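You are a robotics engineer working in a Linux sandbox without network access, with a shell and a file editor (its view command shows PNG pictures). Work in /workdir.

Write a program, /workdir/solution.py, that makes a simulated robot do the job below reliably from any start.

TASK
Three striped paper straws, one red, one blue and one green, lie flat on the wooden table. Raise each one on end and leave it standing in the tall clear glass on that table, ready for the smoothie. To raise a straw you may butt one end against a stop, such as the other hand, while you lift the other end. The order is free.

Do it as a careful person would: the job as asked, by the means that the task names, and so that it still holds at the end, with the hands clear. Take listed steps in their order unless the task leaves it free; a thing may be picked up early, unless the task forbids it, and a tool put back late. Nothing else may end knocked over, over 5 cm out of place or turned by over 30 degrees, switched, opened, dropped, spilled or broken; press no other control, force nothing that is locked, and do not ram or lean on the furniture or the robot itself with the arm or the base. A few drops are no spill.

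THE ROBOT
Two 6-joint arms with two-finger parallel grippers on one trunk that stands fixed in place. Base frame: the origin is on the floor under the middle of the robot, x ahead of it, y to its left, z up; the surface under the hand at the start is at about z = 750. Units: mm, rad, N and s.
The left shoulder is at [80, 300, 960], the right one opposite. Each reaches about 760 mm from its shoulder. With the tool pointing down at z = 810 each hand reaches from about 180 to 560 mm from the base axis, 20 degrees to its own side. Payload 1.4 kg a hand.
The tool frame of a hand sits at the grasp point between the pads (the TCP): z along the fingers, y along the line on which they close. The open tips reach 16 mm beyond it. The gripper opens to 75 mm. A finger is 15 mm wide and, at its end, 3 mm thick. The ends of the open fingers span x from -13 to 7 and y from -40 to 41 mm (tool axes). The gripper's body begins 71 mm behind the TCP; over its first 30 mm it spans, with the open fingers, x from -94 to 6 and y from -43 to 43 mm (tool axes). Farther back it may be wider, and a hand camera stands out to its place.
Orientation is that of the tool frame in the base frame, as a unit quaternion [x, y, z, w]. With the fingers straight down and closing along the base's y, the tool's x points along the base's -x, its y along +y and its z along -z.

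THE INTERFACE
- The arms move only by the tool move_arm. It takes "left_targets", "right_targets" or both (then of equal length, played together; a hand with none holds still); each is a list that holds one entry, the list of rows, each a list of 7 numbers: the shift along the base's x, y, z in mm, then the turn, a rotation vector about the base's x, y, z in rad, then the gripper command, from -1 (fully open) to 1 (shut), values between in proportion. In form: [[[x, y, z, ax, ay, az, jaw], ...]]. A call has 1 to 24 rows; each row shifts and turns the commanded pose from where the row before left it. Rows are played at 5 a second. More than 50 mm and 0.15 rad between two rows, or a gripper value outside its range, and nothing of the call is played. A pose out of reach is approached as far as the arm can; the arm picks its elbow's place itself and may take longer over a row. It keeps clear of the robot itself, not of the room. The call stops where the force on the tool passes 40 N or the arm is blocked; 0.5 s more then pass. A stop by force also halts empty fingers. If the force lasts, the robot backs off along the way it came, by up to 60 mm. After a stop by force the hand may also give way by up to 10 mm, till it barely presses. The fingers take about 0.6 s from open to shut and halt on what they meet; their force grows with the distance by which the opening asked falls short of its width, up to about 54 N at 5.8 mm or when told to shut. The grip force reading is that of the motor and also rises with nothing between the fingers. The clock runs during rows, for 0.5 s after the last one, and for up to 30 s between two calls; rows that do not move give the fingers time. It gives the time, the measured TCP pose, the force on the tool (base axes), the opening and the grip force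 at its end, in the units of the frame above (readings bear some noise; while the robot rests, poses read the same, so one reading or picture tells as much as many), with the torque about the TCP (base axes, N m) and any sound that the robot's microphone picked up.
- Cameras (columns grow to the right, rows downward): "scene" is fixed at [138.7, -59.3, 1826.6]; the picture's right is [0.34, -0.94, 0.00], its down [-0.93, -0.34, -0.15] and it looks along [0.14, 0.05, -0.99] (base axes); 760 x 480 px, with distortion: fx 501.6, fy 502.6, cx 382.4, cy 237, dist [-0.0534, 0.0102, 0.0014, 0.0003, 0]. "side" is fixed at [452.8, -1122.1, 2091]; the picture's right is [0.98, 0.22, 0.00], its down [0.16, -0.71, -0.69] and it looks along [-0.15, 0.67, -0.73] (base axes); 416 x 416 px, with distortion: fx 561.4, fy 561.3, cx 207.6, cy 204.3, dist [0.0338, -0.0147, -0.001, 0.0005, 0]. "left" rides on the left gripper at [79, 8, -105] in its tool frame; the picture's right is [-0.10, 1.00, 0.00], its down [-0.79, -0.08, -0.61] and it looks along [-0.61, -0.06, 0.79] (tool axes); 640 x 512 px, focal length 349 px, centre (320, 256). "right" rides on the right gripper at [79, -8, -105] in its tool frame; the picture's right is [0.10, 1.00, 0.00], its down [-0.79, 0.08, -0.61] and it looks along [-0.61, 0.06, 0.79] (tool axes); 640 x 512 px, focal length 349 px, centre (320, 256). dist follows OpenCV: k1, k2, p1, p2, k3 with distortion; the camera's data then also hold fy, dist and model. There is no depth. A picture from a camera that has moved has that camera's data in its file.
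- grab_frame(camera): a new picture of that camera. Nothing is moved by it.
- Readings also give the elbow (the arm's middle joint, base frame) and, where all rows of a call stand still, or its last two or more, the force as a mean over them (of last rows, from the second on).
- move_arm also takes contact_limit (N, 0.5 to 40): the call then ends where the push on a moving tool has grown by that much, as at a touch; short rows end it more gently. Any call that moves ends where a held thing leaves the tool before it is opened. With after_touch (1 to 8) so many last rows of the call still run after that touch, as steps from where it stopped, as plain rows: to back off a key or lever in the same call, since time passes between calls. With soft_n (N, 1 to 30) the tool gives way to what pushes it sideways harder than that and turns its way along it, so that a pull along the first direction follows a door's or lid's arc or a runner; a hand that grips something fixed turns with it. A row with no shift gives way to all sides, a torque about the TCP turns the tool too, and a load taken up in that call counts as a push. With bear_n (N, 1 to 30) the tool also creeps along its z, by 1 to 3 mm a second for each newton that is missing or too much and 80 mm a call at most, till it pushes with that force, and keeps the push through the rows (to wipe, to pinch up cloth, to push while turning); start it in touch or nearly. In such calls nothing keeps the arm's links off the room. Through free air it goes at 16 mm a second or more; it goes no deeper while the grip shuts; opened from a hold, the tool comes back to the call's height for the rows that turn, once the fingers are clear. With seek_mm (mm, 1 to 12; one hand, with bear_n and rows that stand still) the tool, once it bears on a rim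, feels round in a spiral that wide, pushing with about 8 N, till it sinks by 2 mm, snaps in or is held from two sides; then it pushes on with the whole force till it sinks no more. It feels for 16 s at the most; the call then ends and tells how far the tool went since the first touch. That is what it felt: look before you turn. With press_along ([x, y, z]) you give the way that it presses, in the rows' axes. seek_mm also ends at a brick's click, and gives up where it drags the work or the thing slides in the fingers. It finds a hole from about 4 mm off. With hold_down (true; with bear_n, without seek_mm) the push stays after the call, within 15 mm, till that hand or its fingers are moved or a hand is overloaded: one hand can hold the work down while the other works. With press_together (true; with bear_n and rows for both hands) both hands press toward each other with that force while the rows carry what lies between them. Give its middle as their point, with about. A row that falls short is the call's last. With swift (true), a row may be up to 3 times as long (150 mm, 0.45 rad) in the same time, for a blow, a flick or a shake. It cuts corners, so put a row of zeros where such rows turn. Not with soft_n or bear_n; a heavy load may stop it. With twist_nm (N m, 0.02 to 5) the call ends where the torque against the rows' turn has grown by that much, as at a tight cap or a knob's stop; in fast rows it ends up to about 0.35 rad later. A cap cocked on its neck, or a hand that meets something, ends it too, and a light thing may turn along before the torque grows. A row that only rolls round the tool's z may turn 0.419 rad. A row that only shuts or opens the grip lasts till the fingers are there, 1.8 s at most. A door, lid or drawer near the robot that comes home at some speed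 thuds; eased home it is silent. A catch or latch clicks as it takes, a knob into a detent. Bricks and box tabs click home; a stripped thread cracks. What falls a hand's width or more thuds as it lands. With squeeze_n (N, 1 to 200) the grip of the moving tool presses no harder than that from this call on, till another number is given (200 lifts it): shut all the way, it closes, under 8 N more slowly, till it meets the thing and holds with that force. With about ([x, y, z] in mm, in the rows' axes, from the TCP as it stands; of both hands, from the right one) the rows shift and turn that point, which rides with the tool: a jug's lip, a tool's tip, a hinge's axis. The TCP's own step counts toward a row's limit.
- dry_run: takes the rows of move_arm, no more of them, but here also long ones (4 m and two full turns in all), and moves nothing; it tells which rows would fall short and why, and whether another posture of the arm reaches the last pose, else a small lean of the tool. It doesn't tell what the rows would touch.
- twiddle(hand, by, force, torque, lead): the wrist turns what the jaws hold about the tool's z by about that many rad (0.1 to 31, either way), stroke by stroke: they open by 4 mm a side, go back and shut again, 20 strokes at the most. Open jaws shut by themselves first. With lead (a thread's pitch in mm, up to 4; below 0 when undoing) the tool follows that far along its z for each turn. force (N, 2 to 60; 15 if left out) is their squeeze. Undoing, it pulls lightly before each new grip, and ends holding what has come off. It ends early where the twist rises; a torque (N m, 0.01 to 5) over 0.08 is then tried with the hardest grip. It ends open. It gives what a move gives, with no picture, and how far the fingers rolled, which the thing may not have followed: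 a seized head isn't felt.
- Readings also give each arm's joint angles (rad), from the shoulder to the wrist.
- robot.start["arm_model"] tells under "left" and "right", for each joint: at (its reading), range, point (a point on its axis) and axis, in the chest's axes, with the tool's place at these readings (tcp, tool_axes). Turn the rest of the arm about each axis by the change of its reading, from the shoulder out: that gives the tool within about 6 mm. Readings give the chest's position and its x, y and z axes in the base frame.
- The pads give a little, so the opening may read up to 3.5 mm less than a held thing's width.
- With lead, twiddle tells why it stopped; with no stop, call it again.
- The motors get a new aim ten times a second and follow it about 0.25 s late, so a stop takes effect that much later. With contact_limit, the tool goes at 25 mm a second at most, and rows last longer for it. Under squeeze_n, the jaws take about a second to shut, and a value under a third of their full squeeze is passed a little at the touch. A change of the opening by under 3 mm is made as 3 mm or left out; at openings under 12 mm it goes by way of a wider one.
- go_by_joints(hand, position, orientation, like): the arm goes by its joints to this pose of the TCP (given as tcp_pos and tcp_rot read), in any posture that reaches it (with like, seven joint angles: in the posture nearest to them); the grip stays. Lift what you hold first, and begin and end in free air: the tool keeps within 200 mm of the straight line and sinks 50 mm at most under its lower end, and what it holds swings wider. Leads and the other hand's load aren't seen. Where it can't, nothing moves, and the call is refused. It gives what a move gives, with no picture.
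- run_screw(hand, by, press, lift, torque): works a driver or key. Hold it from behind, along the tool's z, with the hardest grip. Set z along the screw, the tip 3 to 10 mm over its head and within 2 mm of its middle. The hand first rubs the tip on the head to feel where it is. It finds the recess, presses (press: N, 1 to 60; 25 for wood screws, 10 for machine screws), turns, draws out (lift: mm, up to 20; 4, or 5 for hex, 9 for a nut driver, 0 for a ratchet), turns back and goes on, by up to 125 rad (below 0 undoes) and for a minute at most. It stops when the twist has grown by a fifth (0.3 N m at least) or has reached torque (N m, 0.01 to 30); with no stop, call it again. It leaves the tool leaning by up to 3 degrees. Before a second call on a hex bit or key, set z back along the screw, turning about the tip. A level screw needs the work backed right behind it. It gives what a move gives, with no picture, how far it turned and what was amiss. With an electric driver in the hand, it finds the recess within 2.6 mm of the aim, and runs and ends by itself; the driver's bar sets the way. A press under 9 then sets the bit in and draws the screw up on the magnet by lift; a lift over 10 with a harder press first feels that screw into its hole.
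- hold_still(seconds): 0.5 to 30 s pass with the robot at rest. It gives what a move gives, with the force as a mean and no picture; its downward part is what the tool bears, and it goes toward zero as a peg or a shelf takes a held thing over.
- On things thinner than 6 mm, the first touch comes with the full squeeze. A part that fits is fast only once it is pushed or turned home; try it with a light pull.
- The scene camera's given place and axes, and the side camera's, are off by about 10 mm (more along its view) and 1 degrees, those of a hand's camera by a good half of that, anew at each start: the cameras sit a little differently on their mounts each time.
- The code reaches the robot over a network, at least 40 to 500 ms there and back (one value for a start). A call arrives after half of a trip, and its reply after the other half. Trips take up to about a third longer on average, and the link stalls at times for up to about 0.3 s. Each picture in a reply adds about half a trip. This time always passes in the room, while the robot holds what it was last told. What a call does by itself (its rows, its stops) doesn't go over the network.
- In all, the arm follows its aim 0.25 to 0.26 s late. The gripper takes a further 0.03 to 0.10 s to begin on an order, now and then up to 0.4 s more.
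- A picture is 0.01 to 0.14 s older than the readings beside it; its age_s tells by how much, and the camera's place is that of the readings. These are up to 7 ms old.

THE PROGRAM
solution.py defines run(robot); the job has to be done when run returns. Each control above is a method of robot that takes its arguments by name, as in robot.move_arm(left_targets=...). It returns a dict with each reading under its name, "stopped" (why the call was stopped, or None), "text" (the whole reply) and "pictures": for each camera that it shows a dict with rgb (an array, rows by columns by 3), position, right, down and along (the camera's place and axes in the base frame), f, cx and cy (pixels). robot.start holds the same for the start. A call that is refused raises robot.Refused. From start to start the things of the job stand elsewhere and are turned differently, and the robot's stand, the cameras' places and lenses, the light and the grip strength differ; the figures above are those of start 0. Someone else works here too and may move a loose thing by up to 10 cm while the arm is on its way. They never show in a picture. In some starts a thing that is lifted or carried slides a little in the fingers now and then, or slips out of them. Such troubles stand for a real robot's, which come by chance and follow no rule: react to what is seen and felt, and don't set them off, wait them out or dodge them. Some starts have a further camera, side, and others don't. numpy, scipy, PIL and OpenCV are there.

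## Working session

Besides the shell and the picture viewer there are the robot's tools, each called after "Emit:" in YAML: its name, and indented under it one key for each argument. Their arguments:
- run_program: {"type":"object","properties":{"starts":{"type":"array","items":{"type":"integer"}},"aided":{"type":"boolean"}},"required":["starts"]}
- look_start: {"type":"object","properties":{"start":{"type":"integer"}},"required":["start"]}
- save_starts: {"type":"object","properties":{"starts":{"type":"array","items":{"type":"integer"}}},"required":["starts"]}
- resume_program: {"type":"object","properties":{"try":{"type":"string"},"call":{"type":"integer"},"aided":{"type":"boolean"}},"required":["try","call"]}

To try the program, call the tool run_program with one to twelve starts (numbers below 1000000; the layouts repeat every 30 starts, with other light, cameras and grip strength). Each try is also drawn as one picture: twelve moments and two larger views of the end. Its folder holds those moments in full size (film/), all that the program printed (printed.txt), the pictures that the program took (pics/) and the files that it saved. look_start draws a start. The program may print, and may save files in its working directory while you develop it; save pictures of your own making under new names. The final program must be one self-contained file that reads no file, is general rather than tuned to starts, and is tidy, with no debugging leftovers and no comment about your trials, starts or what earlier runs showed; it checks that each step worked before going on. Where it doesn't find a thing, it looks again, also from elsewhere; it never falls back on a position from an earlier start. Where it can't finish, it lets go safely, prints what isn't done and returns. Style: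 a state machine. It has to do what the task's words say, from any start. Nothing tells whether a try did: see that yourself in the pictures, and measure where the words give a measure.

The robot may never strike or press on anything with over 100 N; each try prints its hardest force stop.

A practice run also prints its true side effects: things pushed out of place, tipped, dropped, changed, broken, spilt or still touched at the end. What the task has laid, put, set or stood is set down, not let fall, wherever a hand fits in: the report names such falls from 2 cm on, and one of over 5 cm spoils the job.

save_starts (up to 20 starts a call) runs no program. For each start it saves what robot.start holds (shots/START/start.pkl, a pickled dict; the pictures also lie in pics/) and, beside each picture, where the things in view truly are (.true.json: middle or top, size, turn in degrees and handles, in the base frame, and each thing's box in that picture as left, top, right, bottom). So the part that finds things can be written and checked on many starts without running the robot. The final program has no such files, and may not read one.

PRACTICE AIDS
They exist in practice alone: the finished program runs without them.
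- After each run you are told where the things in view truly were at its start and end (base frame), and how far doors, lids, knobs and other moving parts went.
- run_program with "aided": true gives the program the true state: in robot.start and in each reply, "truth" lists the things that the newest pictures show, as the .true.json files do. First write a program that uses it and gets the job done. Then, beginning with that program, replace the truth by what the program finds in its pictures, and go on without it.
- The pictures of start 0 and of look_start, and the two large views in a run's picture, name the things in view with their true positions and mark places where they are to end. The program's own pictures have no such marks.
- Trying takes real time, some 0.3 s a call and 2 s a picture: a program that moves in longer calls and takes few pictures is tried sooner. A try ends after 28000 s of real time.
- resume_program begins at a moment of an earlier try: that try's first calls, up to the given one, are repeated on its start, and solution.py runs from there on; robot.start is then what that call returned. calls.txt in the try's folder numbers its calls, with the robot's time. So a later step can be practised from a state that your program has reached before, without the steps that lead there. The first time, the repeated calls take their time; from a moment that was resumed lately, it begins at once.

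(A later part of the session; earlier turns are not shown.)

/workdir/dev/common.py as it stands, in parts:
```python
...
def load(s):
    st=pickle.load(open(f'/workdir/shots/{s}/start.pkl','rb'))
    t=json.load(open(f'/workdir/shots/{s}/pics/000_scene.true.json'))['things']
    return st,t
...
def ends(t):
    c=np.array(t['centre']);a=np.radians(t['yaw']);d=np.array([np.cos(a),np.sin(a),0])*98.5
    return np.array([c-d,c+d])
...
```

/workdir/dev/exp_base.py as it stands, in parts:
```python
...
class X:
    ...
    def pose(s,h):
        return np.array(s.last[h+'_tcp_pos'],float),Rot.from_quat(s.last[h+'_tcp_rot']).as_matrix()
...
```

View /workdir/v/a.png

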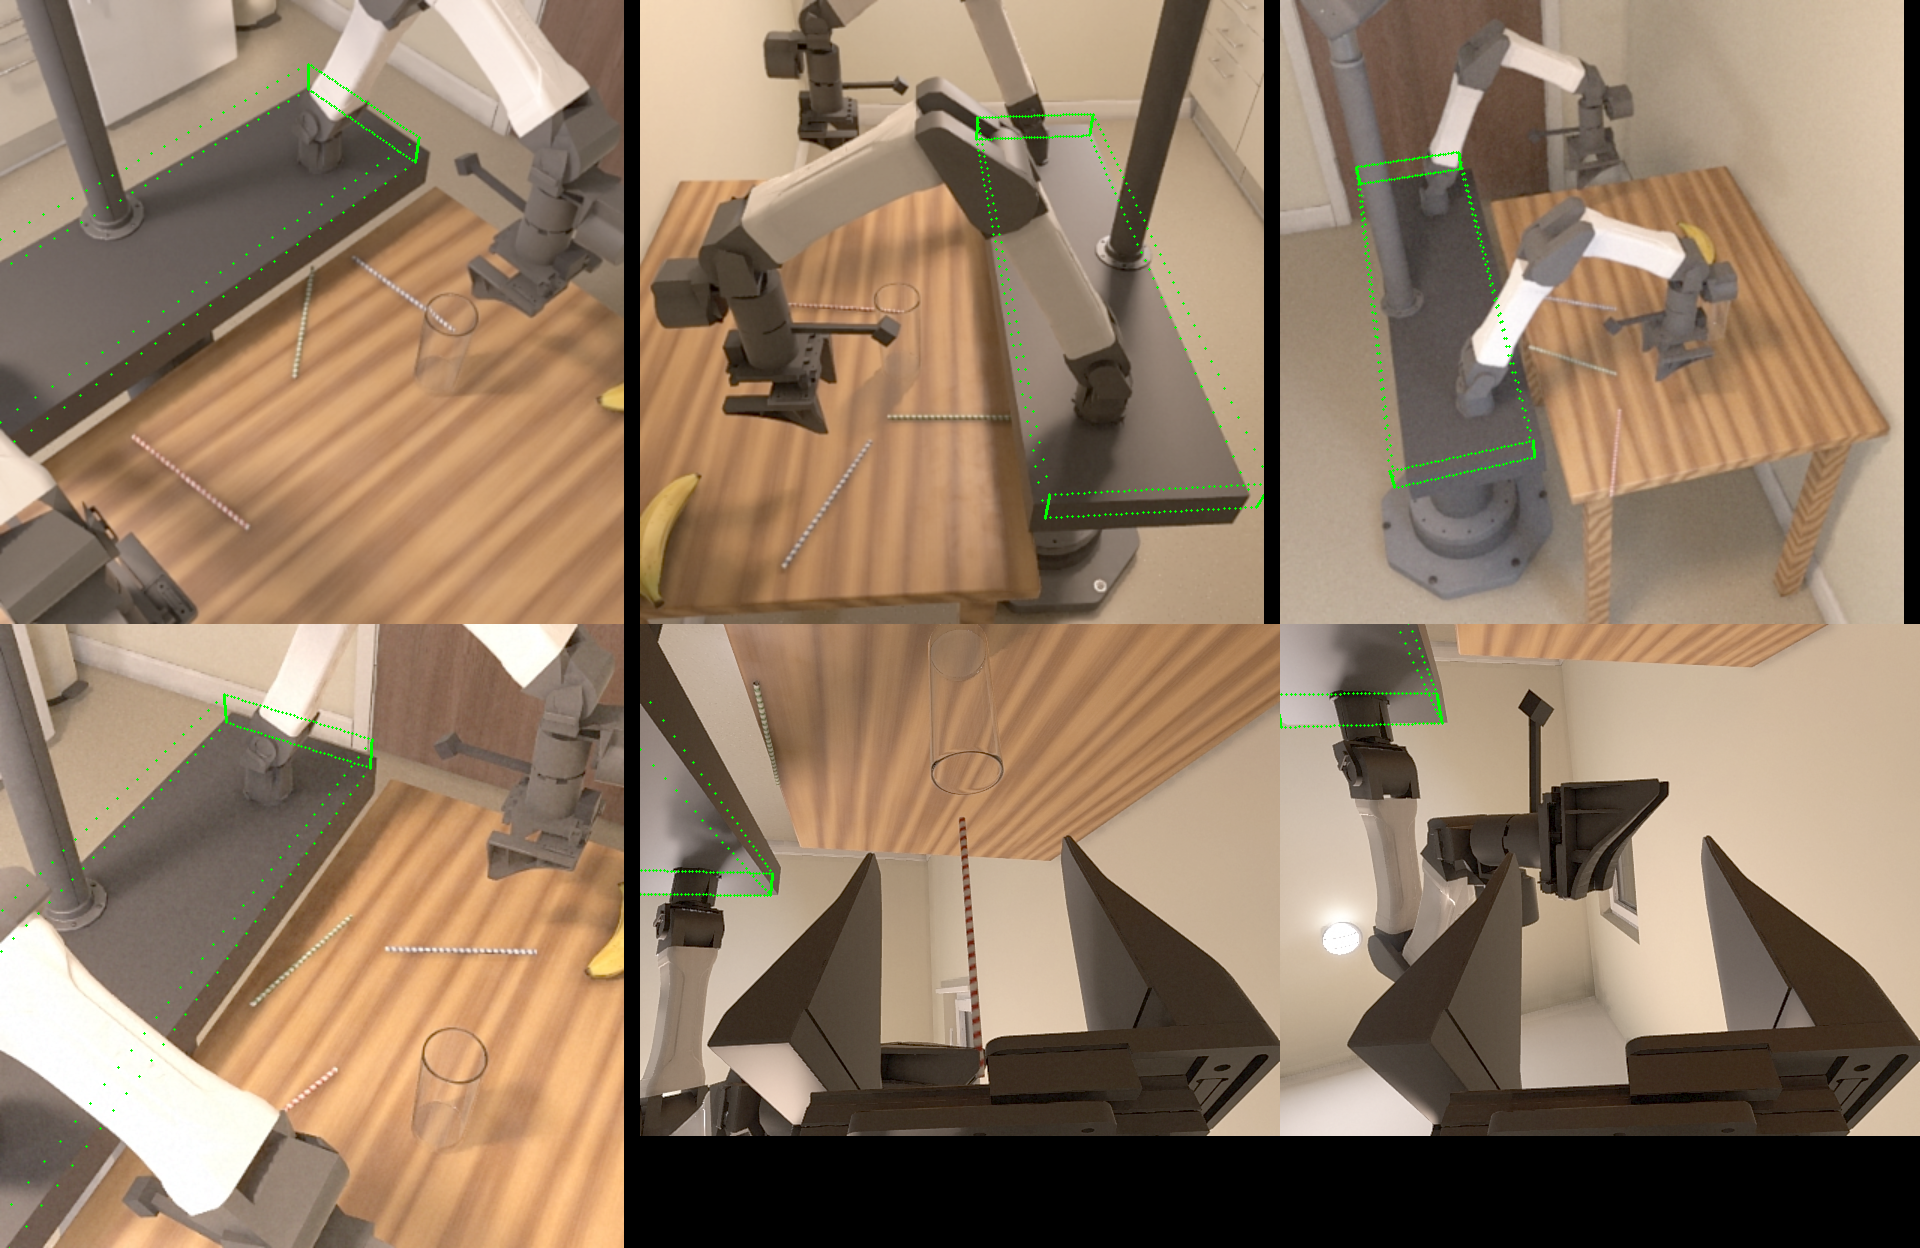

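```bash
cd /workdir; mkdir -p src; cat > src/p0_head.py <<'E'
"""Stand three paper straws in a tall glass.

The scene camera finds the straws and the glass. One hand pinches a straw near an end, guided by its own
camera, and turns it upright. The other hand's camera watches the straw and the rim while the straw is
lowered to the bottom of the glass. Units are mm and rad, in the base frame unless a name says otherwise.
"""
from dataclasses import dataclass, replace
from itertools import product

import cv2
import numpy as np
from scipy import ndimage
from scipy.optimize import least_squares
from scipy.spatial.transform import Rotation

UP = np.array([0.0, 0.0, 1.0])
SIDE = {"left": 1.0, "right": -1.0}
OTHER = {"left": "right", "right": "left"}
COLOURS = ("red", "green", "blue")

TABLE_Z = 750.0
STRAW_LENGTH, STRAW_RADIUS = 197.0, 3.0
STRIPE_PITCH, STRIPE_COUNT = 9.2, 21
GLASS_HEIGHT, GLASS_DEPTH, GLASS_RADIUS, RIM_RADIUS = 150.0, 136.0, 32.0, 30.0
RIM_Z = TABLE_Z + GLASS_HEIGHT


def unit(v):
    v = np.asarray(v, float)
    return v / np.linalg.norm(v, axis=-1, keepdims=True)


def level(v):
    """The horizontal part of v."""
    return np.asarray(v, float) * [1.0, 1.0, 0.0]


def heading(angle):
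    angle = np.asarray(angle, float)
    return np.stack([np.cos(angle), np.sin(angle), np.zeros(angle.shape)], -1)


def turn(rotvec):
    return Rotation.from_rotvec(rotvec).as_matrix()


def turn_between(a, b):
    """The rotation vector of the least turn that takes unit vector a to unit vector b."""
    axis = np.cross(a, b)
    sine = np.linalg.norm(axis)
    return axis * np.arctan2(sine, a @ b) / max(sine, 1e-9)


def frame(first, third):
    """Right-handed axes, as columns, with this first axis and the third one nearest to the given."""
    first, third = np.broadcast_arrays(unit(first), third)
    third = unit(third - first * (first * third).sum(-1, keepdims=True))
    return np.stack([first, np.cross(third, first), third], -1)


def segment_distance(points, a, b):
    along = np.clip((points - a) @ (b - a) / ((b - a) @ (b - a)), 0.0, 1.0)
    return np.linalg.norm(points - a - along[..., None] * (b - a), axis=-1)


@dataclass
class Straw:
    """A straw's axis: one end and the direction from it to the other."""
    end: np.ndarray
    way: np.ndarray

    def at(self, distance):
        return self.end + np.multiply.outer(distance, self.way)

    @property
    def far_end(self):
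        return self.at(STRAW_LENGTH)

    @property
    def middle(self):
        return self.at(STRAW_LENGTH / 2)

    def flipped(self):
        return Straw(self.far_end, -self.way)

    def shifted(self, shift):
        return Straw(self.end + shift, self.way)

    def in_base(self, pose):
        return Straw(pose[0] + pose[1] @ self.end, pose[1] @ self.way)

    def in_tool(self, pose):
        return Straw((self.end - pose[0]) @ pose[1], self.way @ pose[1])


E
cat > src/p1_kin.py <<'E'
# ---------------------------------------------------------------- the arm and the room around it

UPPER_ARM, FOREARM, FOREARM_BEND, WRIST_LINK, HAND_LENGTH, HAND_CRANK = 264.0, 252.24, 0.2402, 74.0, 166.3, 44.0
JOINT_LOW = np.array([-2.5, -1.53, 0.42, -1.536, -1.45, -2.059])
JOINT_HIGH = np.array([2.5, 2.05, 3.05, 1.536, 1.45, 2.059])
MOUNT_LOW, MOUNT_HIGH = np.array([-110.0, -455.0, 790.0]), np.array([158.0, 455.0, 856.0])
FULL_OPENING = 75.0
FINGER_TIP = np.array([2.0, 0.0, 13.0])
CAMERA_PLACE = np.array([79.0, 0.0, -105.0])
CLUTTER_HEIGHT = 32.0

# Balls (x, y, z, radius) in the tool frame; a finger's y counts from its pad.
FINGER_BALLS = np.array([[2, 2, 10, 6], [-2, 3, -4, 10], [-4, 6, -25, 11], [-24, 5, -27, 11], [-7, 13, -55, 15],
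                         [-42, 12, -52, 15], [-80, 12, -72, 14]], float)
HAND_BALLS = np.array([[x, y, -86, 19] for x in (-12, -44, -76) for y in (-27, 27)]
                      + [[-44, 0, -120, 32], [-44, 0, -160, 36], [15, 0, -120, 12], [48, 0, -116, 12],
                         [86, 0, -113, 24]], float)
TIP_BALLS, ARM_BALLS, STRAW_BALLS = 8, 11, 12


def arm_base(hand):
    return np.array([60.0, 300.0 * SIDE[hand], 960.0])


def chain(hand, q):
    """The places of the arm's joints and the pose of its tool, for any array of joint vectors."""
    q = np.asarray(q, float)
    out, across = heading(q[..., 0]), heading(q[..., 0] + np.pi / 2)

    def way(pitch):
        return np.sin(pitch)[..., None] * out + np.cos(pitch)[..., None] * UP

    fore, pitch = q[..., 1] + q[..., 2], q[..., 1] + q[..., 2] + q[..., 3]
    shoulder = arm_base(hand) + 20.0 * out
    elbow = shoulder + UPPER_ARM * way(q[..., 1])
    wrist = elbow + FOREARM * way(fore - FOREARM_BEND)
    centre = wrist + WRIST_LINK * way(pitch)
    yaw_axis = way(pitch + np.pi / 2)
    z = np.cos(q[..., 4:5]) * way(pitch) + np.sin(q[..., 4:5]) * across
    x = np.cos(q[..., 5:6]) * yaw_axis + np.sin(q[..., 5:6]) * np.cross(z, yaw_axis)
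    return {"shoulder": shoulder, "elbow": elbow, "knuckle": elbow + 60.0 * way(fore - np.pi / 2), "wrist": wrist,
            "motor": centre - 68.0 * yaw_axis, "place": centre + HAND_LENGTH * z + HAND_CRANK * x,
            "axes": np.stack([x, np.cross(z, x), z], -1)}


def tool_pose(hand, q):
    links = chain(hand, q)
    return links["place"], links["axes"]


def joints_for(hand, place, axes):
    """The elbow-up joint vectors for an array of tool poses; NaN where a pose is out of reach."""
    x, z = axes[..., 0], axes[..., 2]
    centre = place - HAND_LENGTH * z - HAND_CRANK * x - arm_base(hand)
    swing = np.arctan2(centre[..., 1], centre[..., 0])
    out, across = heading(swing), heading(swing + np.pi / 2)
    yaw = np.arcsin(np.clip((z * across).sum(-1), -1.0, 1.0))
    pitch = (np.arctan2((z * out).sum(-1), z[..., 2]) + 0.5) % (2 * np.pi) - 0.5
    yaw_axis = np.cos(pitch)[..., None] * out - np.sin(pitch)[..., None] * UP
    roll = np.arctan2((x * np.cross(z, yaw_axis)).sum(-1), (x * yaw_axis).sum(-1))
    ahead = (centre * out).sum(-1) - 20.0 - WRIST_LINK * np.sin(pitch)
    above = centre[..., 2] - WRIST_LINK * np.cos(pitch)
    cosine = (ahead ** 2 + above ** 2 - UPPER_ARM ** 2 - FOREARM ** 2) / (2 * UPPER_ARM * FOREARM)
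    bend = np.where(np.abs(cosine) < 1.0, np.arccos(np.clip(cosine, -1.0, 1.0)), np.nan)
    lift = np.arctan2(ahead, above) - np.arctan2(FOREARM * np.sin(bend), UPPER_ARM + FOREARM * np.cos(bend))
    return np.stack([swing, lift, bend + FOREARM_BEND, pitch - lift - bend - FOREARM_BEND, yaw, roll], -1)


def joint_room(q):
    """The least distance of any joint from its limits; negative beyond them or out of reach."""
    return np.nan_to_num(np.minimum(q - JOINT_LOW, JOINT_HIGH - q), nan=-9.0).min(-1)


def tool_balls(opening):
    fingers = FINGER_BALLS + [0.0, opening / 2, 0.0, 0.0]
    return np.concatenate([np.stack([fingers, fingers * [1, -1, 1, 1]], 1).reshape(-1, 4), HAND_BALLS])


def body_balls(hand, q, opening, held=None):
    """Centres and radii of balls that cover the hand, then the arm, then the straw held (tool frame)."""
    links = chain(hand, q)

    def carried(points):
        return links["place"][..., None, :] + points @ np.swapaxes(links["axes"], -1, -2)

    def between(a, b, share):
        return links[a] + share * (links[b] - links[a])

    arm = ([links["motor"], links["wrist"]] + [between("wrist", "knuckle", s) for s in (0.25, 0.5, 0.75, 1.0)]
           + [between("elbow", "shoulder", s) for s in (0.0, 0.25, 0.5, 0.75, 1.0)])
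    balls = tool_balls(opening)
    centres = [carried(balls[:, :3]), np.stack(arm, -2)]
    radii = [balls[:, 3], [44, 44, 38, 40, 48, 48, 54, 42, 42, 42, 46]]
    if held is not None:
        centres.append(carried(held.at(np.linspace(0.0, STRAW_LENGTH, STRAW_BALLS))))
        radii.append([STRAW_RADIUS] * STRAW_BALLS)
    return np.concatenate(centres, -2), np.concatenate(radii)


@dataclass
class Room:
    """What an arm has to keep clear of."""
    rim: np.ndarray = None
    standing: tuple = ()
    wall_x: float = 750.0
    other_arm: tuple = None

    def clearance(self, hand, q, opening, held=None, at_table=False, at_glass=False):
        """The least gap of the body; the finger tips may near the table or the straw enter the glass if told."""
        centres, radii = body_balls(hand, np.nan_to_num(q), opening, held)
        index = np.arange(len(radii))
        first_arm = len(FINGER_BALLS) * 2 + len(HAND_BALLS)
        in_hand, is_straw = index < first_arm, index >= first_arm + ARM_BALLS
        is_upper_arm = (index >= first_arm + 7) & ~is_straw

        height = centres[..., 2] - TABLE_Z - CLUTTER_HEIGHT
        gap = np.where(at_table & ((index < TIP_BALLS) | is_straw), np.inf, height)
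        outside = np.maximum(MOUNT_LOW - centres, centres - MOUNT_HIGH)
        mount = np.linalg.norm(np.maximum(outside, 0.0), axis=-1) + np.minimum(outside.max(-1), 0.0)
        gap = np.minimum(gap, np.where(is_upper_arm, np.inf, mount))
        gap = np.minimum(gap, self.wall_x - centres[..., 0])
        if self.rim is not None:
            near = self.glass_distance(centres)
            for straw in self.standing:
                near = np.minimum(near, segment_distance(centres, straw.end, straw.far_end) - STRAW_RADIUS)
            gap = np.minimum(gap, np.where(at_glass & is_straw, np.inf, near))
        if self.other_arm is not None:
            gap = np.minimum(gap, ball_distance(centres, *self.other_arm) - 15.0)
        own = ball_distance(centres, centres[..., is_upper_arm, :], radii[is_upper_arm])
        gap = np.minimum(gap, np.where(in_hand | is_straw, own, np.inf))
        return (gap - radii).min(-1)

    def glass_distance(self, points):
        side = np.linalg.norm(points[..., :2] - self.rim[:2], axis=-1) - GLASS_RADIUS
        above = points[..., 2] - self.rim[2]
        return np.hypot(np.maximum(side, 0.0), np.maximum(above, 0.0)) + np.minimum(np.maximum(side, above), 0.0)


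def ball_distance(points, centres, radii):
    """The distance of each point from the nearest of the balls."""
    square = ((points ** 2).sum(-1)[..., :, None] + (centres ** 2).sum(-1)[..., None, :]
              - 2 * points @ np.swapaxes(centres, -1, -2))
    return (np.sqrt(np.maximum(square, 0.0)) - radii).min(-1)


E
cat > dev/feas.py <<'E'
import sys,time
for f in ('p0_head','p1_kin'): exec(open(f'/workdir/src/{f}.py').read())
from common import load, ends
def held_for(side,alpha,over):
    u=np.array([side*np.cos(alpha),0,np.sin(alpha)]); m=np.array([-side*np.sin(alpha),0,np.cos(alpha)])
    return Straw(FINGER_TIP-over*u,u),m
def pose_for(held,m,end,way,point):
    R=frame(way,point)@frame(held.way,m).T
    return end-R@held.end,R
for s in range(30):
    st,t=load(s)
    g=[x for x in t if 'glass' in x['name']][0]; rim=np.array(g['centre'][:2]+[900.])
    room=Room(rim,wall_x=max(750,rim[0]+70))
    ins={}
    for hand,side,al in product(SIDE,(1,-1),range(-30,31,10)):
        held,m=held_for(side,np.radians(al),20)
        best=[]
        for lam in (0,-10,-20,10):
            psi=np.radians(np.arange(-180,180,10)); M=heading(psi)
            depth=np.array([-85,-20,50,131.]); l=np.radians(lam*np.array([1,1,.5,0])+np.array([0,0,0,4]))
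            way=-(UP*np.cos(l)[:,None]+M[:,None]*np.sin(l)[:,None])
            tip=rim+way*depth[:,None]
            p,R=pose_for(held,m,tip-way*197,way,M[:,None])
            q=joints_for(hand,p,R); jr=joint_room(q).min(-1); cl=room.clearance(hand,q,16,held,at_glass=True).min(-1)
            ok=(jr>0.12)&(cl>12)
            if ok.any(): best=(lam,np.degrees(psi[ok]).round().astype(int)); break
        ins[hand,side,al]=best
    print(s,'glass',rim[:2],' '.join(f"{h[0]}{'A' if sd>0 else 'B'}:"+','.join(f"{al}" for al in range(-30,31,10) if ins[h,sd,al]) for h in SIDE for sd in (1,-1)))
    for th in t:
        if 'straw' not in th['name']: continue
        e=ends(th); S=Straw(e[0],unit(e[1]-e[0])); opts=[]
        for hand,side,al,flip in product(SIDE,(1,-1),range(-30,31,10),(0,1)):
            held,m=held_for(side,np.radians(al),20); SS=S.flipped() if flip else S
            for be in (0,5,-5,10,-10,15,-15):
                p,R=pose_for(held,m,SS.end,SS.way,turn(SS.way*np.radians(be))@-UP)
                P=p+np.array([0,30,60])[:,None]*UP
                q=joints_for(hand,P,np.broadcast_to(R,(3,3,3))); jr=joint_room(q).min(); cl=room.clearance(hand,q,30,None,at_table=True).min()
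                if jr>0.1 and cl>12:
                    opts.append((abs(al-10)/10+abs(be)/4+(side<0)*2+(0 if ins[hand,side,al] else 100),hand[0]+('A' if side>0 else 'B'),al,be,round(jr,2),round(cl))); break
        opts.sort(); print('     ',th['centre'][:2],th['yaw'],' | '.join(' '.join(map(str,o)) for o in opts[:3]))
E
cd dev; python3 feas.py
```

```text
0 glass [415. 127.] lA: lB: rA: rB:
      [279.0, -253.0] -16.0 100.0 rA 10 0 0.57 12 | 101.0 rA 0 0 0.77 21 | 102.0 rA -10 0 0.82 25
      [319.0, 209.0] 171.0 105.5 rA -20 10 0.15 15 | 106.75 lA -20 15 0.85 13
      [208.0, -60.0] 86.0 102.25 rA 0 -5 0.61 18 | 103.25 lB 10 -5 0.86 17 | 103.25 rA -10 -5 0.84 18
1 glass [490. -32.] lA: lB: rA: rB:
      [448.0, -188.0] 79.0 100.0 rA 10 0 0.41 12 | 101.0 rA 0 0 0.32 21 | 102.0 rA -10 0 0.24 25
      [385.0, 236.0] -149.0 100.0 lA 10 0 0.33 12 | 101.0 lA 0 0 0.57 21 | 102.0 lA -10 0 0.8 25
      [332.0, -56.0] -142.0 101.0 lA 0 0 0.46 15 | 102.0 lA -10 0 0.52 25 | 103.0 lA -20 0 0.56 23
2 glass [650. 108.] lA: lB: rA: rB:
      [552.0, -214.0] -44.0 100.0 rA 10 0 0.15 12 | 102.0 rB 10 0 0.56 25 | 102.25 rA 0 -5 0.1 18
      [504.0, 92.0] -54.0 102.0 lB 10 0 0.72 25 | 103.0 lB 0 0 0.48 21 | 103.0 lB 20 0 0.96 23
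      [471.0, -70.0] -173.0 102.0 lB 10 0 0.35 25 | 102.0 rB 10 0 0.79 25 | 103.0 lB 20 0 0.58 23
3 glass [636.  55.] lA: lB: rA: rB:
      [535.0, -103.0] 126.0 100.0 rA 10 0 0.31 12 | 101.0 rA 0 0 0.3 21 | 102.0 rA -10 0 0.27 25
      [585.0, 172.0] 12.0 102.0 lB 10 0 0.58 25 | 103.0 lB 0 0 0.23 21 | 103.0 lB 20 0 0.86 23
      [336.0, 97.0] 28.0 100.0 lA 10 0 0.45 12 | 101.0 lA 0 0 0.62 21 | 102.0 lA -10 0 0.31 24
4 glass [403. 203.] lA: lB: rA: rB:
      [298.0, -138.0] 10.0 100.0 rA 10 0 0.4 12 | 101.0 rA 0 0 0.64 21 | 102.0 rA -10 0 0.88 25
      [272.0, 273.0] -176.0 103.5 lA 0 10 0.8 15 | 104.5 lA -10 10 0.78 19 | 105.25 lA -30 5 0.4 14
      [210.0, 133.0] 131.0 100.0 lA 10 0 0.53 12 | 100.0 rA 10 0 0.3 12 | 101.0 lA 0 0 0.76 21
5 glass [544. -12.] lA: lB: rA: rB:
      [371.0, -211.0] -15.0 100.0 rA 10 0 0.3 12 | 101.0 rA 0 0 0.56 21 | 102.0 rA -10 0 0.81 25
      [414.0, 250.0] -154.0 100.0 lA 10 0 0.15 12 | 101.0 lA 0 0 0.46 21 | 102.0 lA -10 0 0.73 25
      [340.0, -36.0] 73.0 100.0 lA 10 0 0.26 12 | 101.0 lA 0 0 0.18 21 | 101.0 lA 0 0 0.18 21
6 glass [525.  56.] lA: lB: rA: rB:
      [440.0, -251.0] -27.0 101.0 rA 0 0 0.35 21 | 102.0 rA -10 0 0.65 25 | 102.0 rB 10 0 0.91 25
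      [449.0, 139.0] -3.0 102.0 lB 10 0 0.9 25 | 103.0 lB 20 0 0.87 23 | 103.0 rB 20 0 0.12 23
      [314.0, -90.0] -121.0 100.0 lA 10 0 0.37 12 | 100.0 rA 10 0 0.22 12 | 101.0 lA 0 0 0.3 21
7 glass [543.  12.] lA: lB: rA: rB:
      [405.0, -196.0] -64.0 100.0 rA 10 0 0.55 12 | 100.0 rA 10 0 0.7 12 | 101.0 rA 0 0 0.65 21
      [540.0, 219.0] 114.0 100.0 lA 10 0 0.21 12 | 101.0 lA 0 0 0.15 21 | 102.0 lB 10 0 0.58 25
      [330.0, 46.0] -65.0 100.0 rA 10 0 0.37 12 | 101.0 lA 0 0 0.37 21 | 101.0 rA 0 0 0.25 21
8 glass [408. -58.] lA: lB: rA: rB:
      [398.0, -186.0] 13.0 101.0 rA 0 0 0.4 21 | 102.0 rA -10 0 0.72 25 | 102.0 rB 10 0 0.74 25
      [311.0, 124.0] -113.0 100.0 lA 10 0 0.63 12 | 100.0 lA 10 0 0.79 12 | 101.0 lA 0 0 0.69 21
      [228.0, -85.0] 125.0 100.0 rA 10 0 0.71 12 | 101.0 rA 0 0 0.66 21 | 102.0 lA -10 0 0.45 25
9 glass [772. -19.] lA: lB: rA: rB:
      [673.0, -279.0] 173.0 103.0 rB 20 0 0.52 23 | 104.0 rB 30 0 0.91 14
      [607.0, 146.0] 88.0 103.5 lA 0 10 0.34 15 | 104.5 lA -10 10 0.3 19 | 104.5 lB 10 10 0.29 19
      [453.0, -68.0] 147.0 100.0 rA 10 0 0.37 12 | 101.0 rA 0 0 0.3 21 | 102.0 lB 10 0 0.63 25
10 glass [491. -52.] lA: lB: rA: rB:
      [389.0, -168.0] -180.0 100.0 lA 10 0 0.13 12 | 101.0 rA 0 0 0.44 21 | 102.0 rA -10 0 0.73 25
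      [416.0, 202.0] 62.0 100.0 lA 10 0 0.49 12 | 100.0 lA 10 0 0.69 12 | 101.0 lA 0 0 0.61 21
      [289.0, -22.0] -12.0 102.0 lA -10 0 0.62 15 | 102.0 rA -10 0 0.74 15 | 103.0 lA -20 0 0.88 23
11 glass [685.  41.] lA: lB: rA: rB:
      [466.0, -175.0] -110.0 100.0 rA 10 0 0.19 12 | 101.0 rA 0 0 0.12 21 | 101.0 rA 0 0 0.24 21
      [547.0, 277.0] 76.0 100.0 lA 10 0 0.4 12 | 101.0 lA 0 0 0.41 21 | 102.0 lA -10 0 0.29 25
      [421.0, 49.0] 41.0 100.0 lA 10 0 0.2 12 | 100.0 lA 10 0 0.59 12 | 101.0 lA 0 0 0.38 21
12 glass [314. 136.] lA: lB: rA: rB:
      [408.0, -2.0] -8.0 102.0 lB 10 0 0.78 25 | 102.0 rA -10 0 0.21 25 | 102.0 rB 10 0 0.71 25
      [404.0, 355.0] 61.0 100.0 lA 10 0 0.34 12 | 101.0 lA 0 0 0.17 21 | 101.0 lA 0 0 0.56 21
      [235.0, 234.0] -3.0 100.0 lA 10 0 0.62 12 | 101.0 lA 0 0 0.82 16 | 102.0 lA -10 0 0.68 16
13 glass [366. 169.] lA: lB: rA: rB:
      [434.0, 18.0] 105.0 100.0 rA 10 0 0.36 12 | 101.0 rA 0 0 0.3 21 | 102.0 rA -10 0 0.23 25
      [447.0, 319.0] 101.0 100.0 lA 10 0 0.49 12 | 100.0 lA 10 0 0.64 12 | 101.0 lA 0 0 0.59 21
      [255.0, 175.0] 121.0 100.0 lA 10 0 0.55 12 | 101.0 lA 0 0 0.76 21 | 102.0 lA -10 0 0.86 15
14 glass [361. 180.] lA: lB: rA: rB:
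      [328.0, -112.0] -41.0 100.0 rA 10 0 0.58 12 | 101.0 rA 0 0 0.63 15 | 101.0 rA 0 0 0.7 21
      [295.0, 314.0] -14.0 100.0 lA 10 0 0.52 12 | 101.0 lA 0 0 0.74 21 | 102.0 lA -10 0 0.89 25
      [277.0, 118.0] 103.0 100.0 lA 10 0 0.46 12 | 101.0 lA 0 0 0.68 21 | 102.0 lA -10 0 0.89 25
15 glass [518. 134.] lA: lB: rA: rB:
      [500.0, -54.0] 136.0 100.0 rA 10 0 0.42 12 | 101.0 rA 0 0 0.39 14 | 102.0 lB 10 0 0.53 25
      [296.0, 271.0] 7.0 100.0 lA 10 0 0.51 12 | 101.0 lA 0 0 0.74 21 | 102.0 lA -10 0 0.91 25
      [258.0, 53.0] -130.0 100.0 lA 10 0 0.78 12 | 101.0 lA 0 0 0.69 21 | 102.0 lA -10 0 0.59 25
16 glass [ 583. -153.] lA: lB: rA: rB:
      [303.0, -395.0] 70.0 100.0 rA 10 0 0.76 12 | 100.0 rA 10 0 0.77 12 | 101.0 rA 0 0 0.77 21
      [319.0, 18.0] -28.0 100.0 rA 10 0 0.38 12 | 101.0 lA 0 0 0.29 21 | 101.0 rA 0 0 0.51 21
      [277.0, -150.0] -37.0 100.0 rA 10 0 0.66 12 | 101.0 rA 0 0 0.79 21 | 102.0 rA -10 0 0.83 25
17 glass [615.   4.] lA: lB: rA: rB:
      [592.0, -212.0] -172.0 102.0 rB 10 0 0.64 25 | 103.0 rB 0 0 0.26 21 | 103.0 rB 20 0 0.96 23
      [506.0, 232.0] 136.0 102.0 lA -10 0 0.12 25 | 102.0 lB 10 0 0.79 25 | 103.0 lA -20 0 0.65 23
      [438.0, -29.0] 156.0 100.0 rA 10 0 0.29 12 | 101.0 rA 0 0 0.22 21 | 102.0 lB 10 0 0.73 25
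18 glass [429.  72.] lA: lB: rA: rB:
      [476.0, -21.0] -168.0 102.0 lB 10 0 0.49 23 | 102.0 rB 10 0 0.72 21 | 103.0 lB 0 0 0.27 21
      [368.0, 362.0] 20.0 100.0 lA 10 0 0.26 12 | 101.0 lA 0 0 0.55 21 | 102.0 lA -10 0 0.83 25
      [231.0, 148.0] 97.0 100.0 lA 10 0 0.59 12 | 101.0 lA 0 0 0.78 21 | 102.0 lA -10 0 0.8 25
19 glass [447. -13.] lA: lB: rA: rB:
      [279.0, -91.0] 70.0 100.0 rA 10 0 0.35 12 | 101.0 rA 0 0 0.61 21 | 102.0 lA -10 0 0.38 25
      [378.0, 239.0] -154.0 100.0 lA 10 0 0.33 12 | 101.0 lA 0 0 0.58 21 | 102.0 lA -10 0 0.81 25
      [202.0, 132.0] -103.0 100.0 lA 10 0 0.31 12 | 101.0 lA 0 0 0.31 19 | 102.0 lA -10 0 0.27 15
20 glass [ 491. -140.] lA: lB: rA: rB:
      [434.0, -248.0] 0.0 101.0 rA 0 0 0.3 21 | 102.0 rA -10 0 0.65 25 | 102.0 rB 10 0 0.84 25
      [361.0, 123.0] 47.0 100.0 lA 10 0 0.54 12 | 100.0 lA 10 0 0.72 12 | 101.0 lA 0 0 0.63 21
      [270.0, -150.0] -137.0 100.0 rA 10 0 0.45 12 | 101.0 lA 0 0 0.43 21 | 101.0 rA 0 0 0.69 21
21 glass [448. 208.] lA: lB: rA: rB:
      [495.0, -88.0] -49.0 100.0 rA 10 0 0.47 12 | 101.0 rA 0 0 0.46 21 | 102.0 lB 10 0 0.34 25
      [345.0, 349.0] -82.0 100.0 lA 10 0 0.73 12 | 101.0 lA 0 0 0.8 21 | 102.0 lA -10 0 0.83 25
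      [329.0, 80.0] -45.0 100.0 rA 10 0 0.46 12 | 101.0 lA 0 0 0.44 21 | 101.0 rA 0 0 0.29 21
22 glass [510. -17.] lA: lB: rA: rB:
      [424.0, -143.0] -160.0 102.0 rA -10 0 0.58 13 | 102.0 rB 10 0 0.92 25 | 103.0 rB 0 0 0.73 21
      [311.0, 163.0] -84.0 100.0 lA 10 0 0.46 12 | 100.0 lA 10 0 0.54 12 | 101.0 lA 0 0 0.33 21
      [225.0, -5.0] -79.0 100.0 lA 10 0 0.11 12 | 101.0 lA 0 0 0.46 21 | 102.0 lA -10 0 0.75 25
23 glass [542. -64.] lA: lB: rA: rB:
      [529.0, -209.0] 150.0 102.0 rB 10 0 0.7 25 | 103.0 rA -20 0 0.38 23 | 103.0 rB 0 0 0.5 21
      [526.0, 252.0] -141.0 102.0 lB 10 0 0.71 25 | 103.0 lA -20 0 0.51 23 | 103.0 lB 0 0 0.53 21
      [368.0, 8.0] -49.0 100.0 rA 10 0 0.38 12 | 101.0 rA 0 0 0.48 21 | 102.0 lA -10 0 0.38 14
24 glass [478.  35.] lA: lB: rA: rB:
      [272.0, -148.0] -126.0 100.0 lA 10 0 0.3 12 | 101.0 lA 0 0 0.23 21 | 101.0 rA 0 0 0.69 21
      [327.0, 156.0] -101.0 100.0 lA 10 0 0.6 12 | 100.0 lA 10 0 0.71 12 | 101.0 lA 0 0 0.61 21
      [242.0, 51.0] -64.0 100.0 lA 10 0 0.29 12 | 100.0 rA 10 0 0.24 12 | 101.0 lA 0 0 0.57 21
25 glass [505. -59.] lA: lB: rA: rB:
      [495.0, -228.0] -108.0 100.0 rA 10 0 0.36 12 | 101.0 rA 0 0 0.29 21 | 102.0 rA -10 0 0.21 25
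      [533.0, 226.0] 12.0 102.0 lB 10 0 0.78 25 | 103.0 lA -20 0 0.27 23 | 103.0 lB 0 0 0.52 21
      [471.0, 59.0] -178.0 102.0 lB 10 0 0.75 25 | 102.0 rB 10 0 0.48 25 | 103.0 lA -20 0 0.36 23
26 glass [581.  40.] lA: lB: rA: rB:
      [388.0, -157.0] 54.0 101.0 rA 0 0 0.45 20 | 102.0 rA -10 0 0.73 25 | 102.0 rB 10 0 0.81 25
      [309.0, 296.0] -13.0 100.0 lA 10 0 0.48 12 | 101.0 lA 0 0 0.71 21 | 102.0 lA -10 0 0.95 25
      [239.0, 55.0] -118.0 100.0 lA 10 0 0.57 12 | 101.0 lA 0 0 0.46 21 | 102.0 lA -10 0 0.34 25
27 glass [462.   6.] lA: lB: rA: rB:
      [273.0, -140.0] -148.0 100.0 lA 10 0 0.31 12 | 101.0 lA 0 0 0.35 21 | 102.0 lA -10 0 0.37 25
      [313.0, 157.0] 70.0 100.0 lA 10 0 0.68 12 | 100.0 lA 10 0 0.79 12 | 101.0 lA 0 0 0.75 21
      [209.0, 91.0] -93.0 103.25 lB 10 -5 0.49 17 | 103.25 rA -10 -5 0.42 18 | 103.5 lA 0 -10 0.11 15
28 glass [434. -79.] lA: lB: rA: rB:
      [340.0, -247.0] -84.0 100.0 rA 10 0 0.77 12 | 101.0 rA 0 0 0.83 21 | 102.0 rA -10 0 0.73 25
      [409.0, 162.0] 179.0 100.0 rA 10 0 0.1 12 | 101.0 lA 0 0 0.34 21 | 102.0 lA -10 0 0.67 25
      [252.0, -83.0] 178.0 104.0 lA -30 0 0.91 13 | 104.0 rA -30 0 0.74 13 | 104.25 lA -20 5 0.86 15
29 glass [470. -33.] lA: lB: rA: rB:
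      [449.0, -193.0] 57.0 102.0 rB 10 0 0.85 25 | 103.0 rB 0 0 0.7 21 | 103.0 rB 20 0 0.93 23
      [406.0, 193.0] 92.0 100.0 lA 10 0 0.59 12 | 101.0 lA 0 0 0.5 21 | 102.0 lA -10 0 0.41 25
      [306.0, 20.0] 124.0 101.0 lA 0 0 0.33 21 | 101.0 rA 0 0 0.49 19 | 102.0 lA -10 0 0.67 25
```

```bash
cd /workdir; python3 - <<'E'
s=open('src/p1_kin.py').read()
s=s.replace("gap = np.where(at_table & ((index < TIP_BALLS) | is_straw), np.inf, height)","gap = np.where(at_table & (index < TIP_BALLS) | (at_table | at_glass) & is_straw, np.inf, height)")
open('src/p1_kin.py','w').write(s)
s=open('dev/feas.py').read()
s=s.replace("opts.sort(); print('     ',th['centre'][:2],th['yaw'],' | '.join(' '.join(map(str,o)) for o in opts[:3]))","opts.sort()\n        if opts[0][0]>2.5: print('     ',th['centre'][:2],th['yaw'],' | '.join(' '.join(map(str,o)) for o in opts[:3]))")
s=s.replace("""','.join(f"{al}" for al in range(-30,31,10) if ins[h,sd,al])""","""''.join(('.' if not ins[h,sd,al] else 'o' if ins[h,sd,al][0]==0 else 'l') for al in range(-30,31,10))""")
open('dev/feas.py','w').write(s)
E
cd dev; python3 feas.py
```

```text
0 glass [415. 127.] lA:...oooo lB:....loo rA:..ooooo rB:.......
      [319.0, 209.0] 171.0 105.5 rA -20 10 0.15 15 | 106.75 lA -20 15 0.85 13
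1 glass [490. -32.] lA:..ooooo lB:....... rA:...oooo rB:.....o.
2 glass [650. 108.] lA:..ooool lB:....... rA:.oooll. rB:.......
      [504.0, 92.0] -54.0 102.0 lB 10 0 0.72 25 | 103.0 lB 0 0 0.48 21 | 103.0 lB 20 0 0.96 23
      [471.0, -70.0] -173.0 3.0 rA -20 0 0.39 23 | 102.0 lB 10 0 0.35 25 | 102.0 rB 10 0 0.79 25
3 glass [636.  55.] lA:..ooool lB:....... rA:.ooooll rB:.......
      [585.0, 172.0] 12.0 102.0 lB 10 0 0.58 25 | 103.0 lB 0 0 0.23 21 | 103.0 lB 20 0 0.86 23
4 glass [403. 203.] lA:...oooo lB:....loo rA:..ooool rB:.......
      [272.0, 273.0] -176.0 3.5 lA 0 10 0.8 15 | 104.5 lA -10 10 0.78 19 | 105.25 lA -30 5 0.4 14
5 glass [544. -12.] lA:..ooool lB:....... rA:..ooooo rB:.......
6 glass [525.  56.] lA:..ooooo lB:....... rA:..ooool rB:.......
      [449.0, 139.0] -3.0 4.5 lA -10 10 0.59 16 | 102.0 lB 10 0 0.9 25 | 103.0 lB 20 0 0.87 23
7 glass [543.  12.] lA:..ooooo lB:....... rA:..ooool rB:.......
8 glass [408. -58.] lA:...oooo lB:....... rA:...oooo rB:....l.o
9 glass [772. -19.] lA:.ll.... lB:....... rA:.lll... rB:.......
      [673.0, -279.0] 173.0 103.0 rB 20 0 0.52 23 | 104.0 rB 30 0 0.91 14
      [607.0, 146.0] 88.0 4.5 lA -10 10 0.3 19 | 5.5 lA -20 10 0.18 17 | 6.75 lA -20 -15 0.25 13
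10 glass [491. -52.] lA:..ooooo lB:....... rA:...oooo rB:.......
11 glass [685.  41.] lA:.ooooll lB:....... rA:.oooll. rB:.......
12 glass [314. 136.] lA:...oooo lB:....loo rA:...oooo rB:.......
13 glass [366. 169.] lA:...oooo lB:....lo. rA:..ooooo rB:.......
14 glass [361. 180.] lA:...oooo lB:....loo rA:..ooooo rB:.......
15 glass [518. 134.] lA:...oooo lB:....... rA:..oooll rB:.......
16 glass [ 583. -153.] lA:.oooll. lB:....... rA:..ooooo rB:.......
17 glass [615.   4.] lA:..ooool lB:....... rA:..oooll rB:.......
      [592.0, -212.0] -172.0 102.0 rB 10 0 0.64 25 | 103.0 rB 0 0 0.26 21 | 103.0 rB 20 0 0.96 23
18 glass [429.  72.] lA:...oooo lB:....lo. rA:..ooooo rB:.......
19 glass [447. -13.] lA:...oooo lB:.....o. rA:...oooo rB:....l..
20 glass [ 491. -140.] lA:..ooool lB:....... rA:...oooo rB:.....o.
21 glass [448. 208.] lA:...oooo lB:....loo rA:.ooooll rB:.......
22 glass [510. -17.] lA:..ooooo lB:....... rA:..ooooo rB:.......
23 glass [542. -64.] lA:..ooool lB:....... rA:..ooooo rB:.......
      [529.0, -209.0] 150.0 4.5 rA -10 -10 0.19 19 | 102.0 rB 10 0 0.7 25 | 103.0 rA -20 0 0.38 23
      [526.0, 252.0] -141.0 3.25 lA -10 5 0.21 22 | 102.0 lB 10 0 0.71 25 | 103.0 lA -20 0 0.51 23
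24 glass [478.  35.] lA:...oooo lB:.....o. rA:..ooooo rB:.......
25 glass [505. -59.] lA:..ooool lB:....... rA:...oooo rB:.....o.
      [533.0, 226.0] 12.0 102.0 lB 10 0 0.78 25 | 103.0 lA -20 0 0.27 23 | 103.0 lB 0 0 0.52 21
      [471.0, 59.0] -178.0 3.0 rB 20 0 0.73 23 | 5.75 lA -10 15 0.18 15 | 102.0 lB 10 0 0.75 25
26 glass [581.  40.] lA:..ooool lB:....... rA:..ooool rB:.......
27 glass [462.   6.] lA:...oooo lB:....... rA:...oooo rB:.......
      [209.0, 91.0] -93.0 3.5 lA 0 -10 0.11 15 | 3.5 lA 0 10 0.61 14 | 103.25 lB 10 -5 0.49 17
28 glass [434. -79.] lA:..ooooo lB:....... rA:...oooo rB:.....o.
      [252.0, -83.0] 178.0 104.0 lA -30 0 0.91 13 | 104.0 rA -30 0 0.74 13 | 104.25 lA -20 5 0.86 15
29 glass [470. -33.] lA:..ooooo lB:....... rA:...oooo rB:....l..
```

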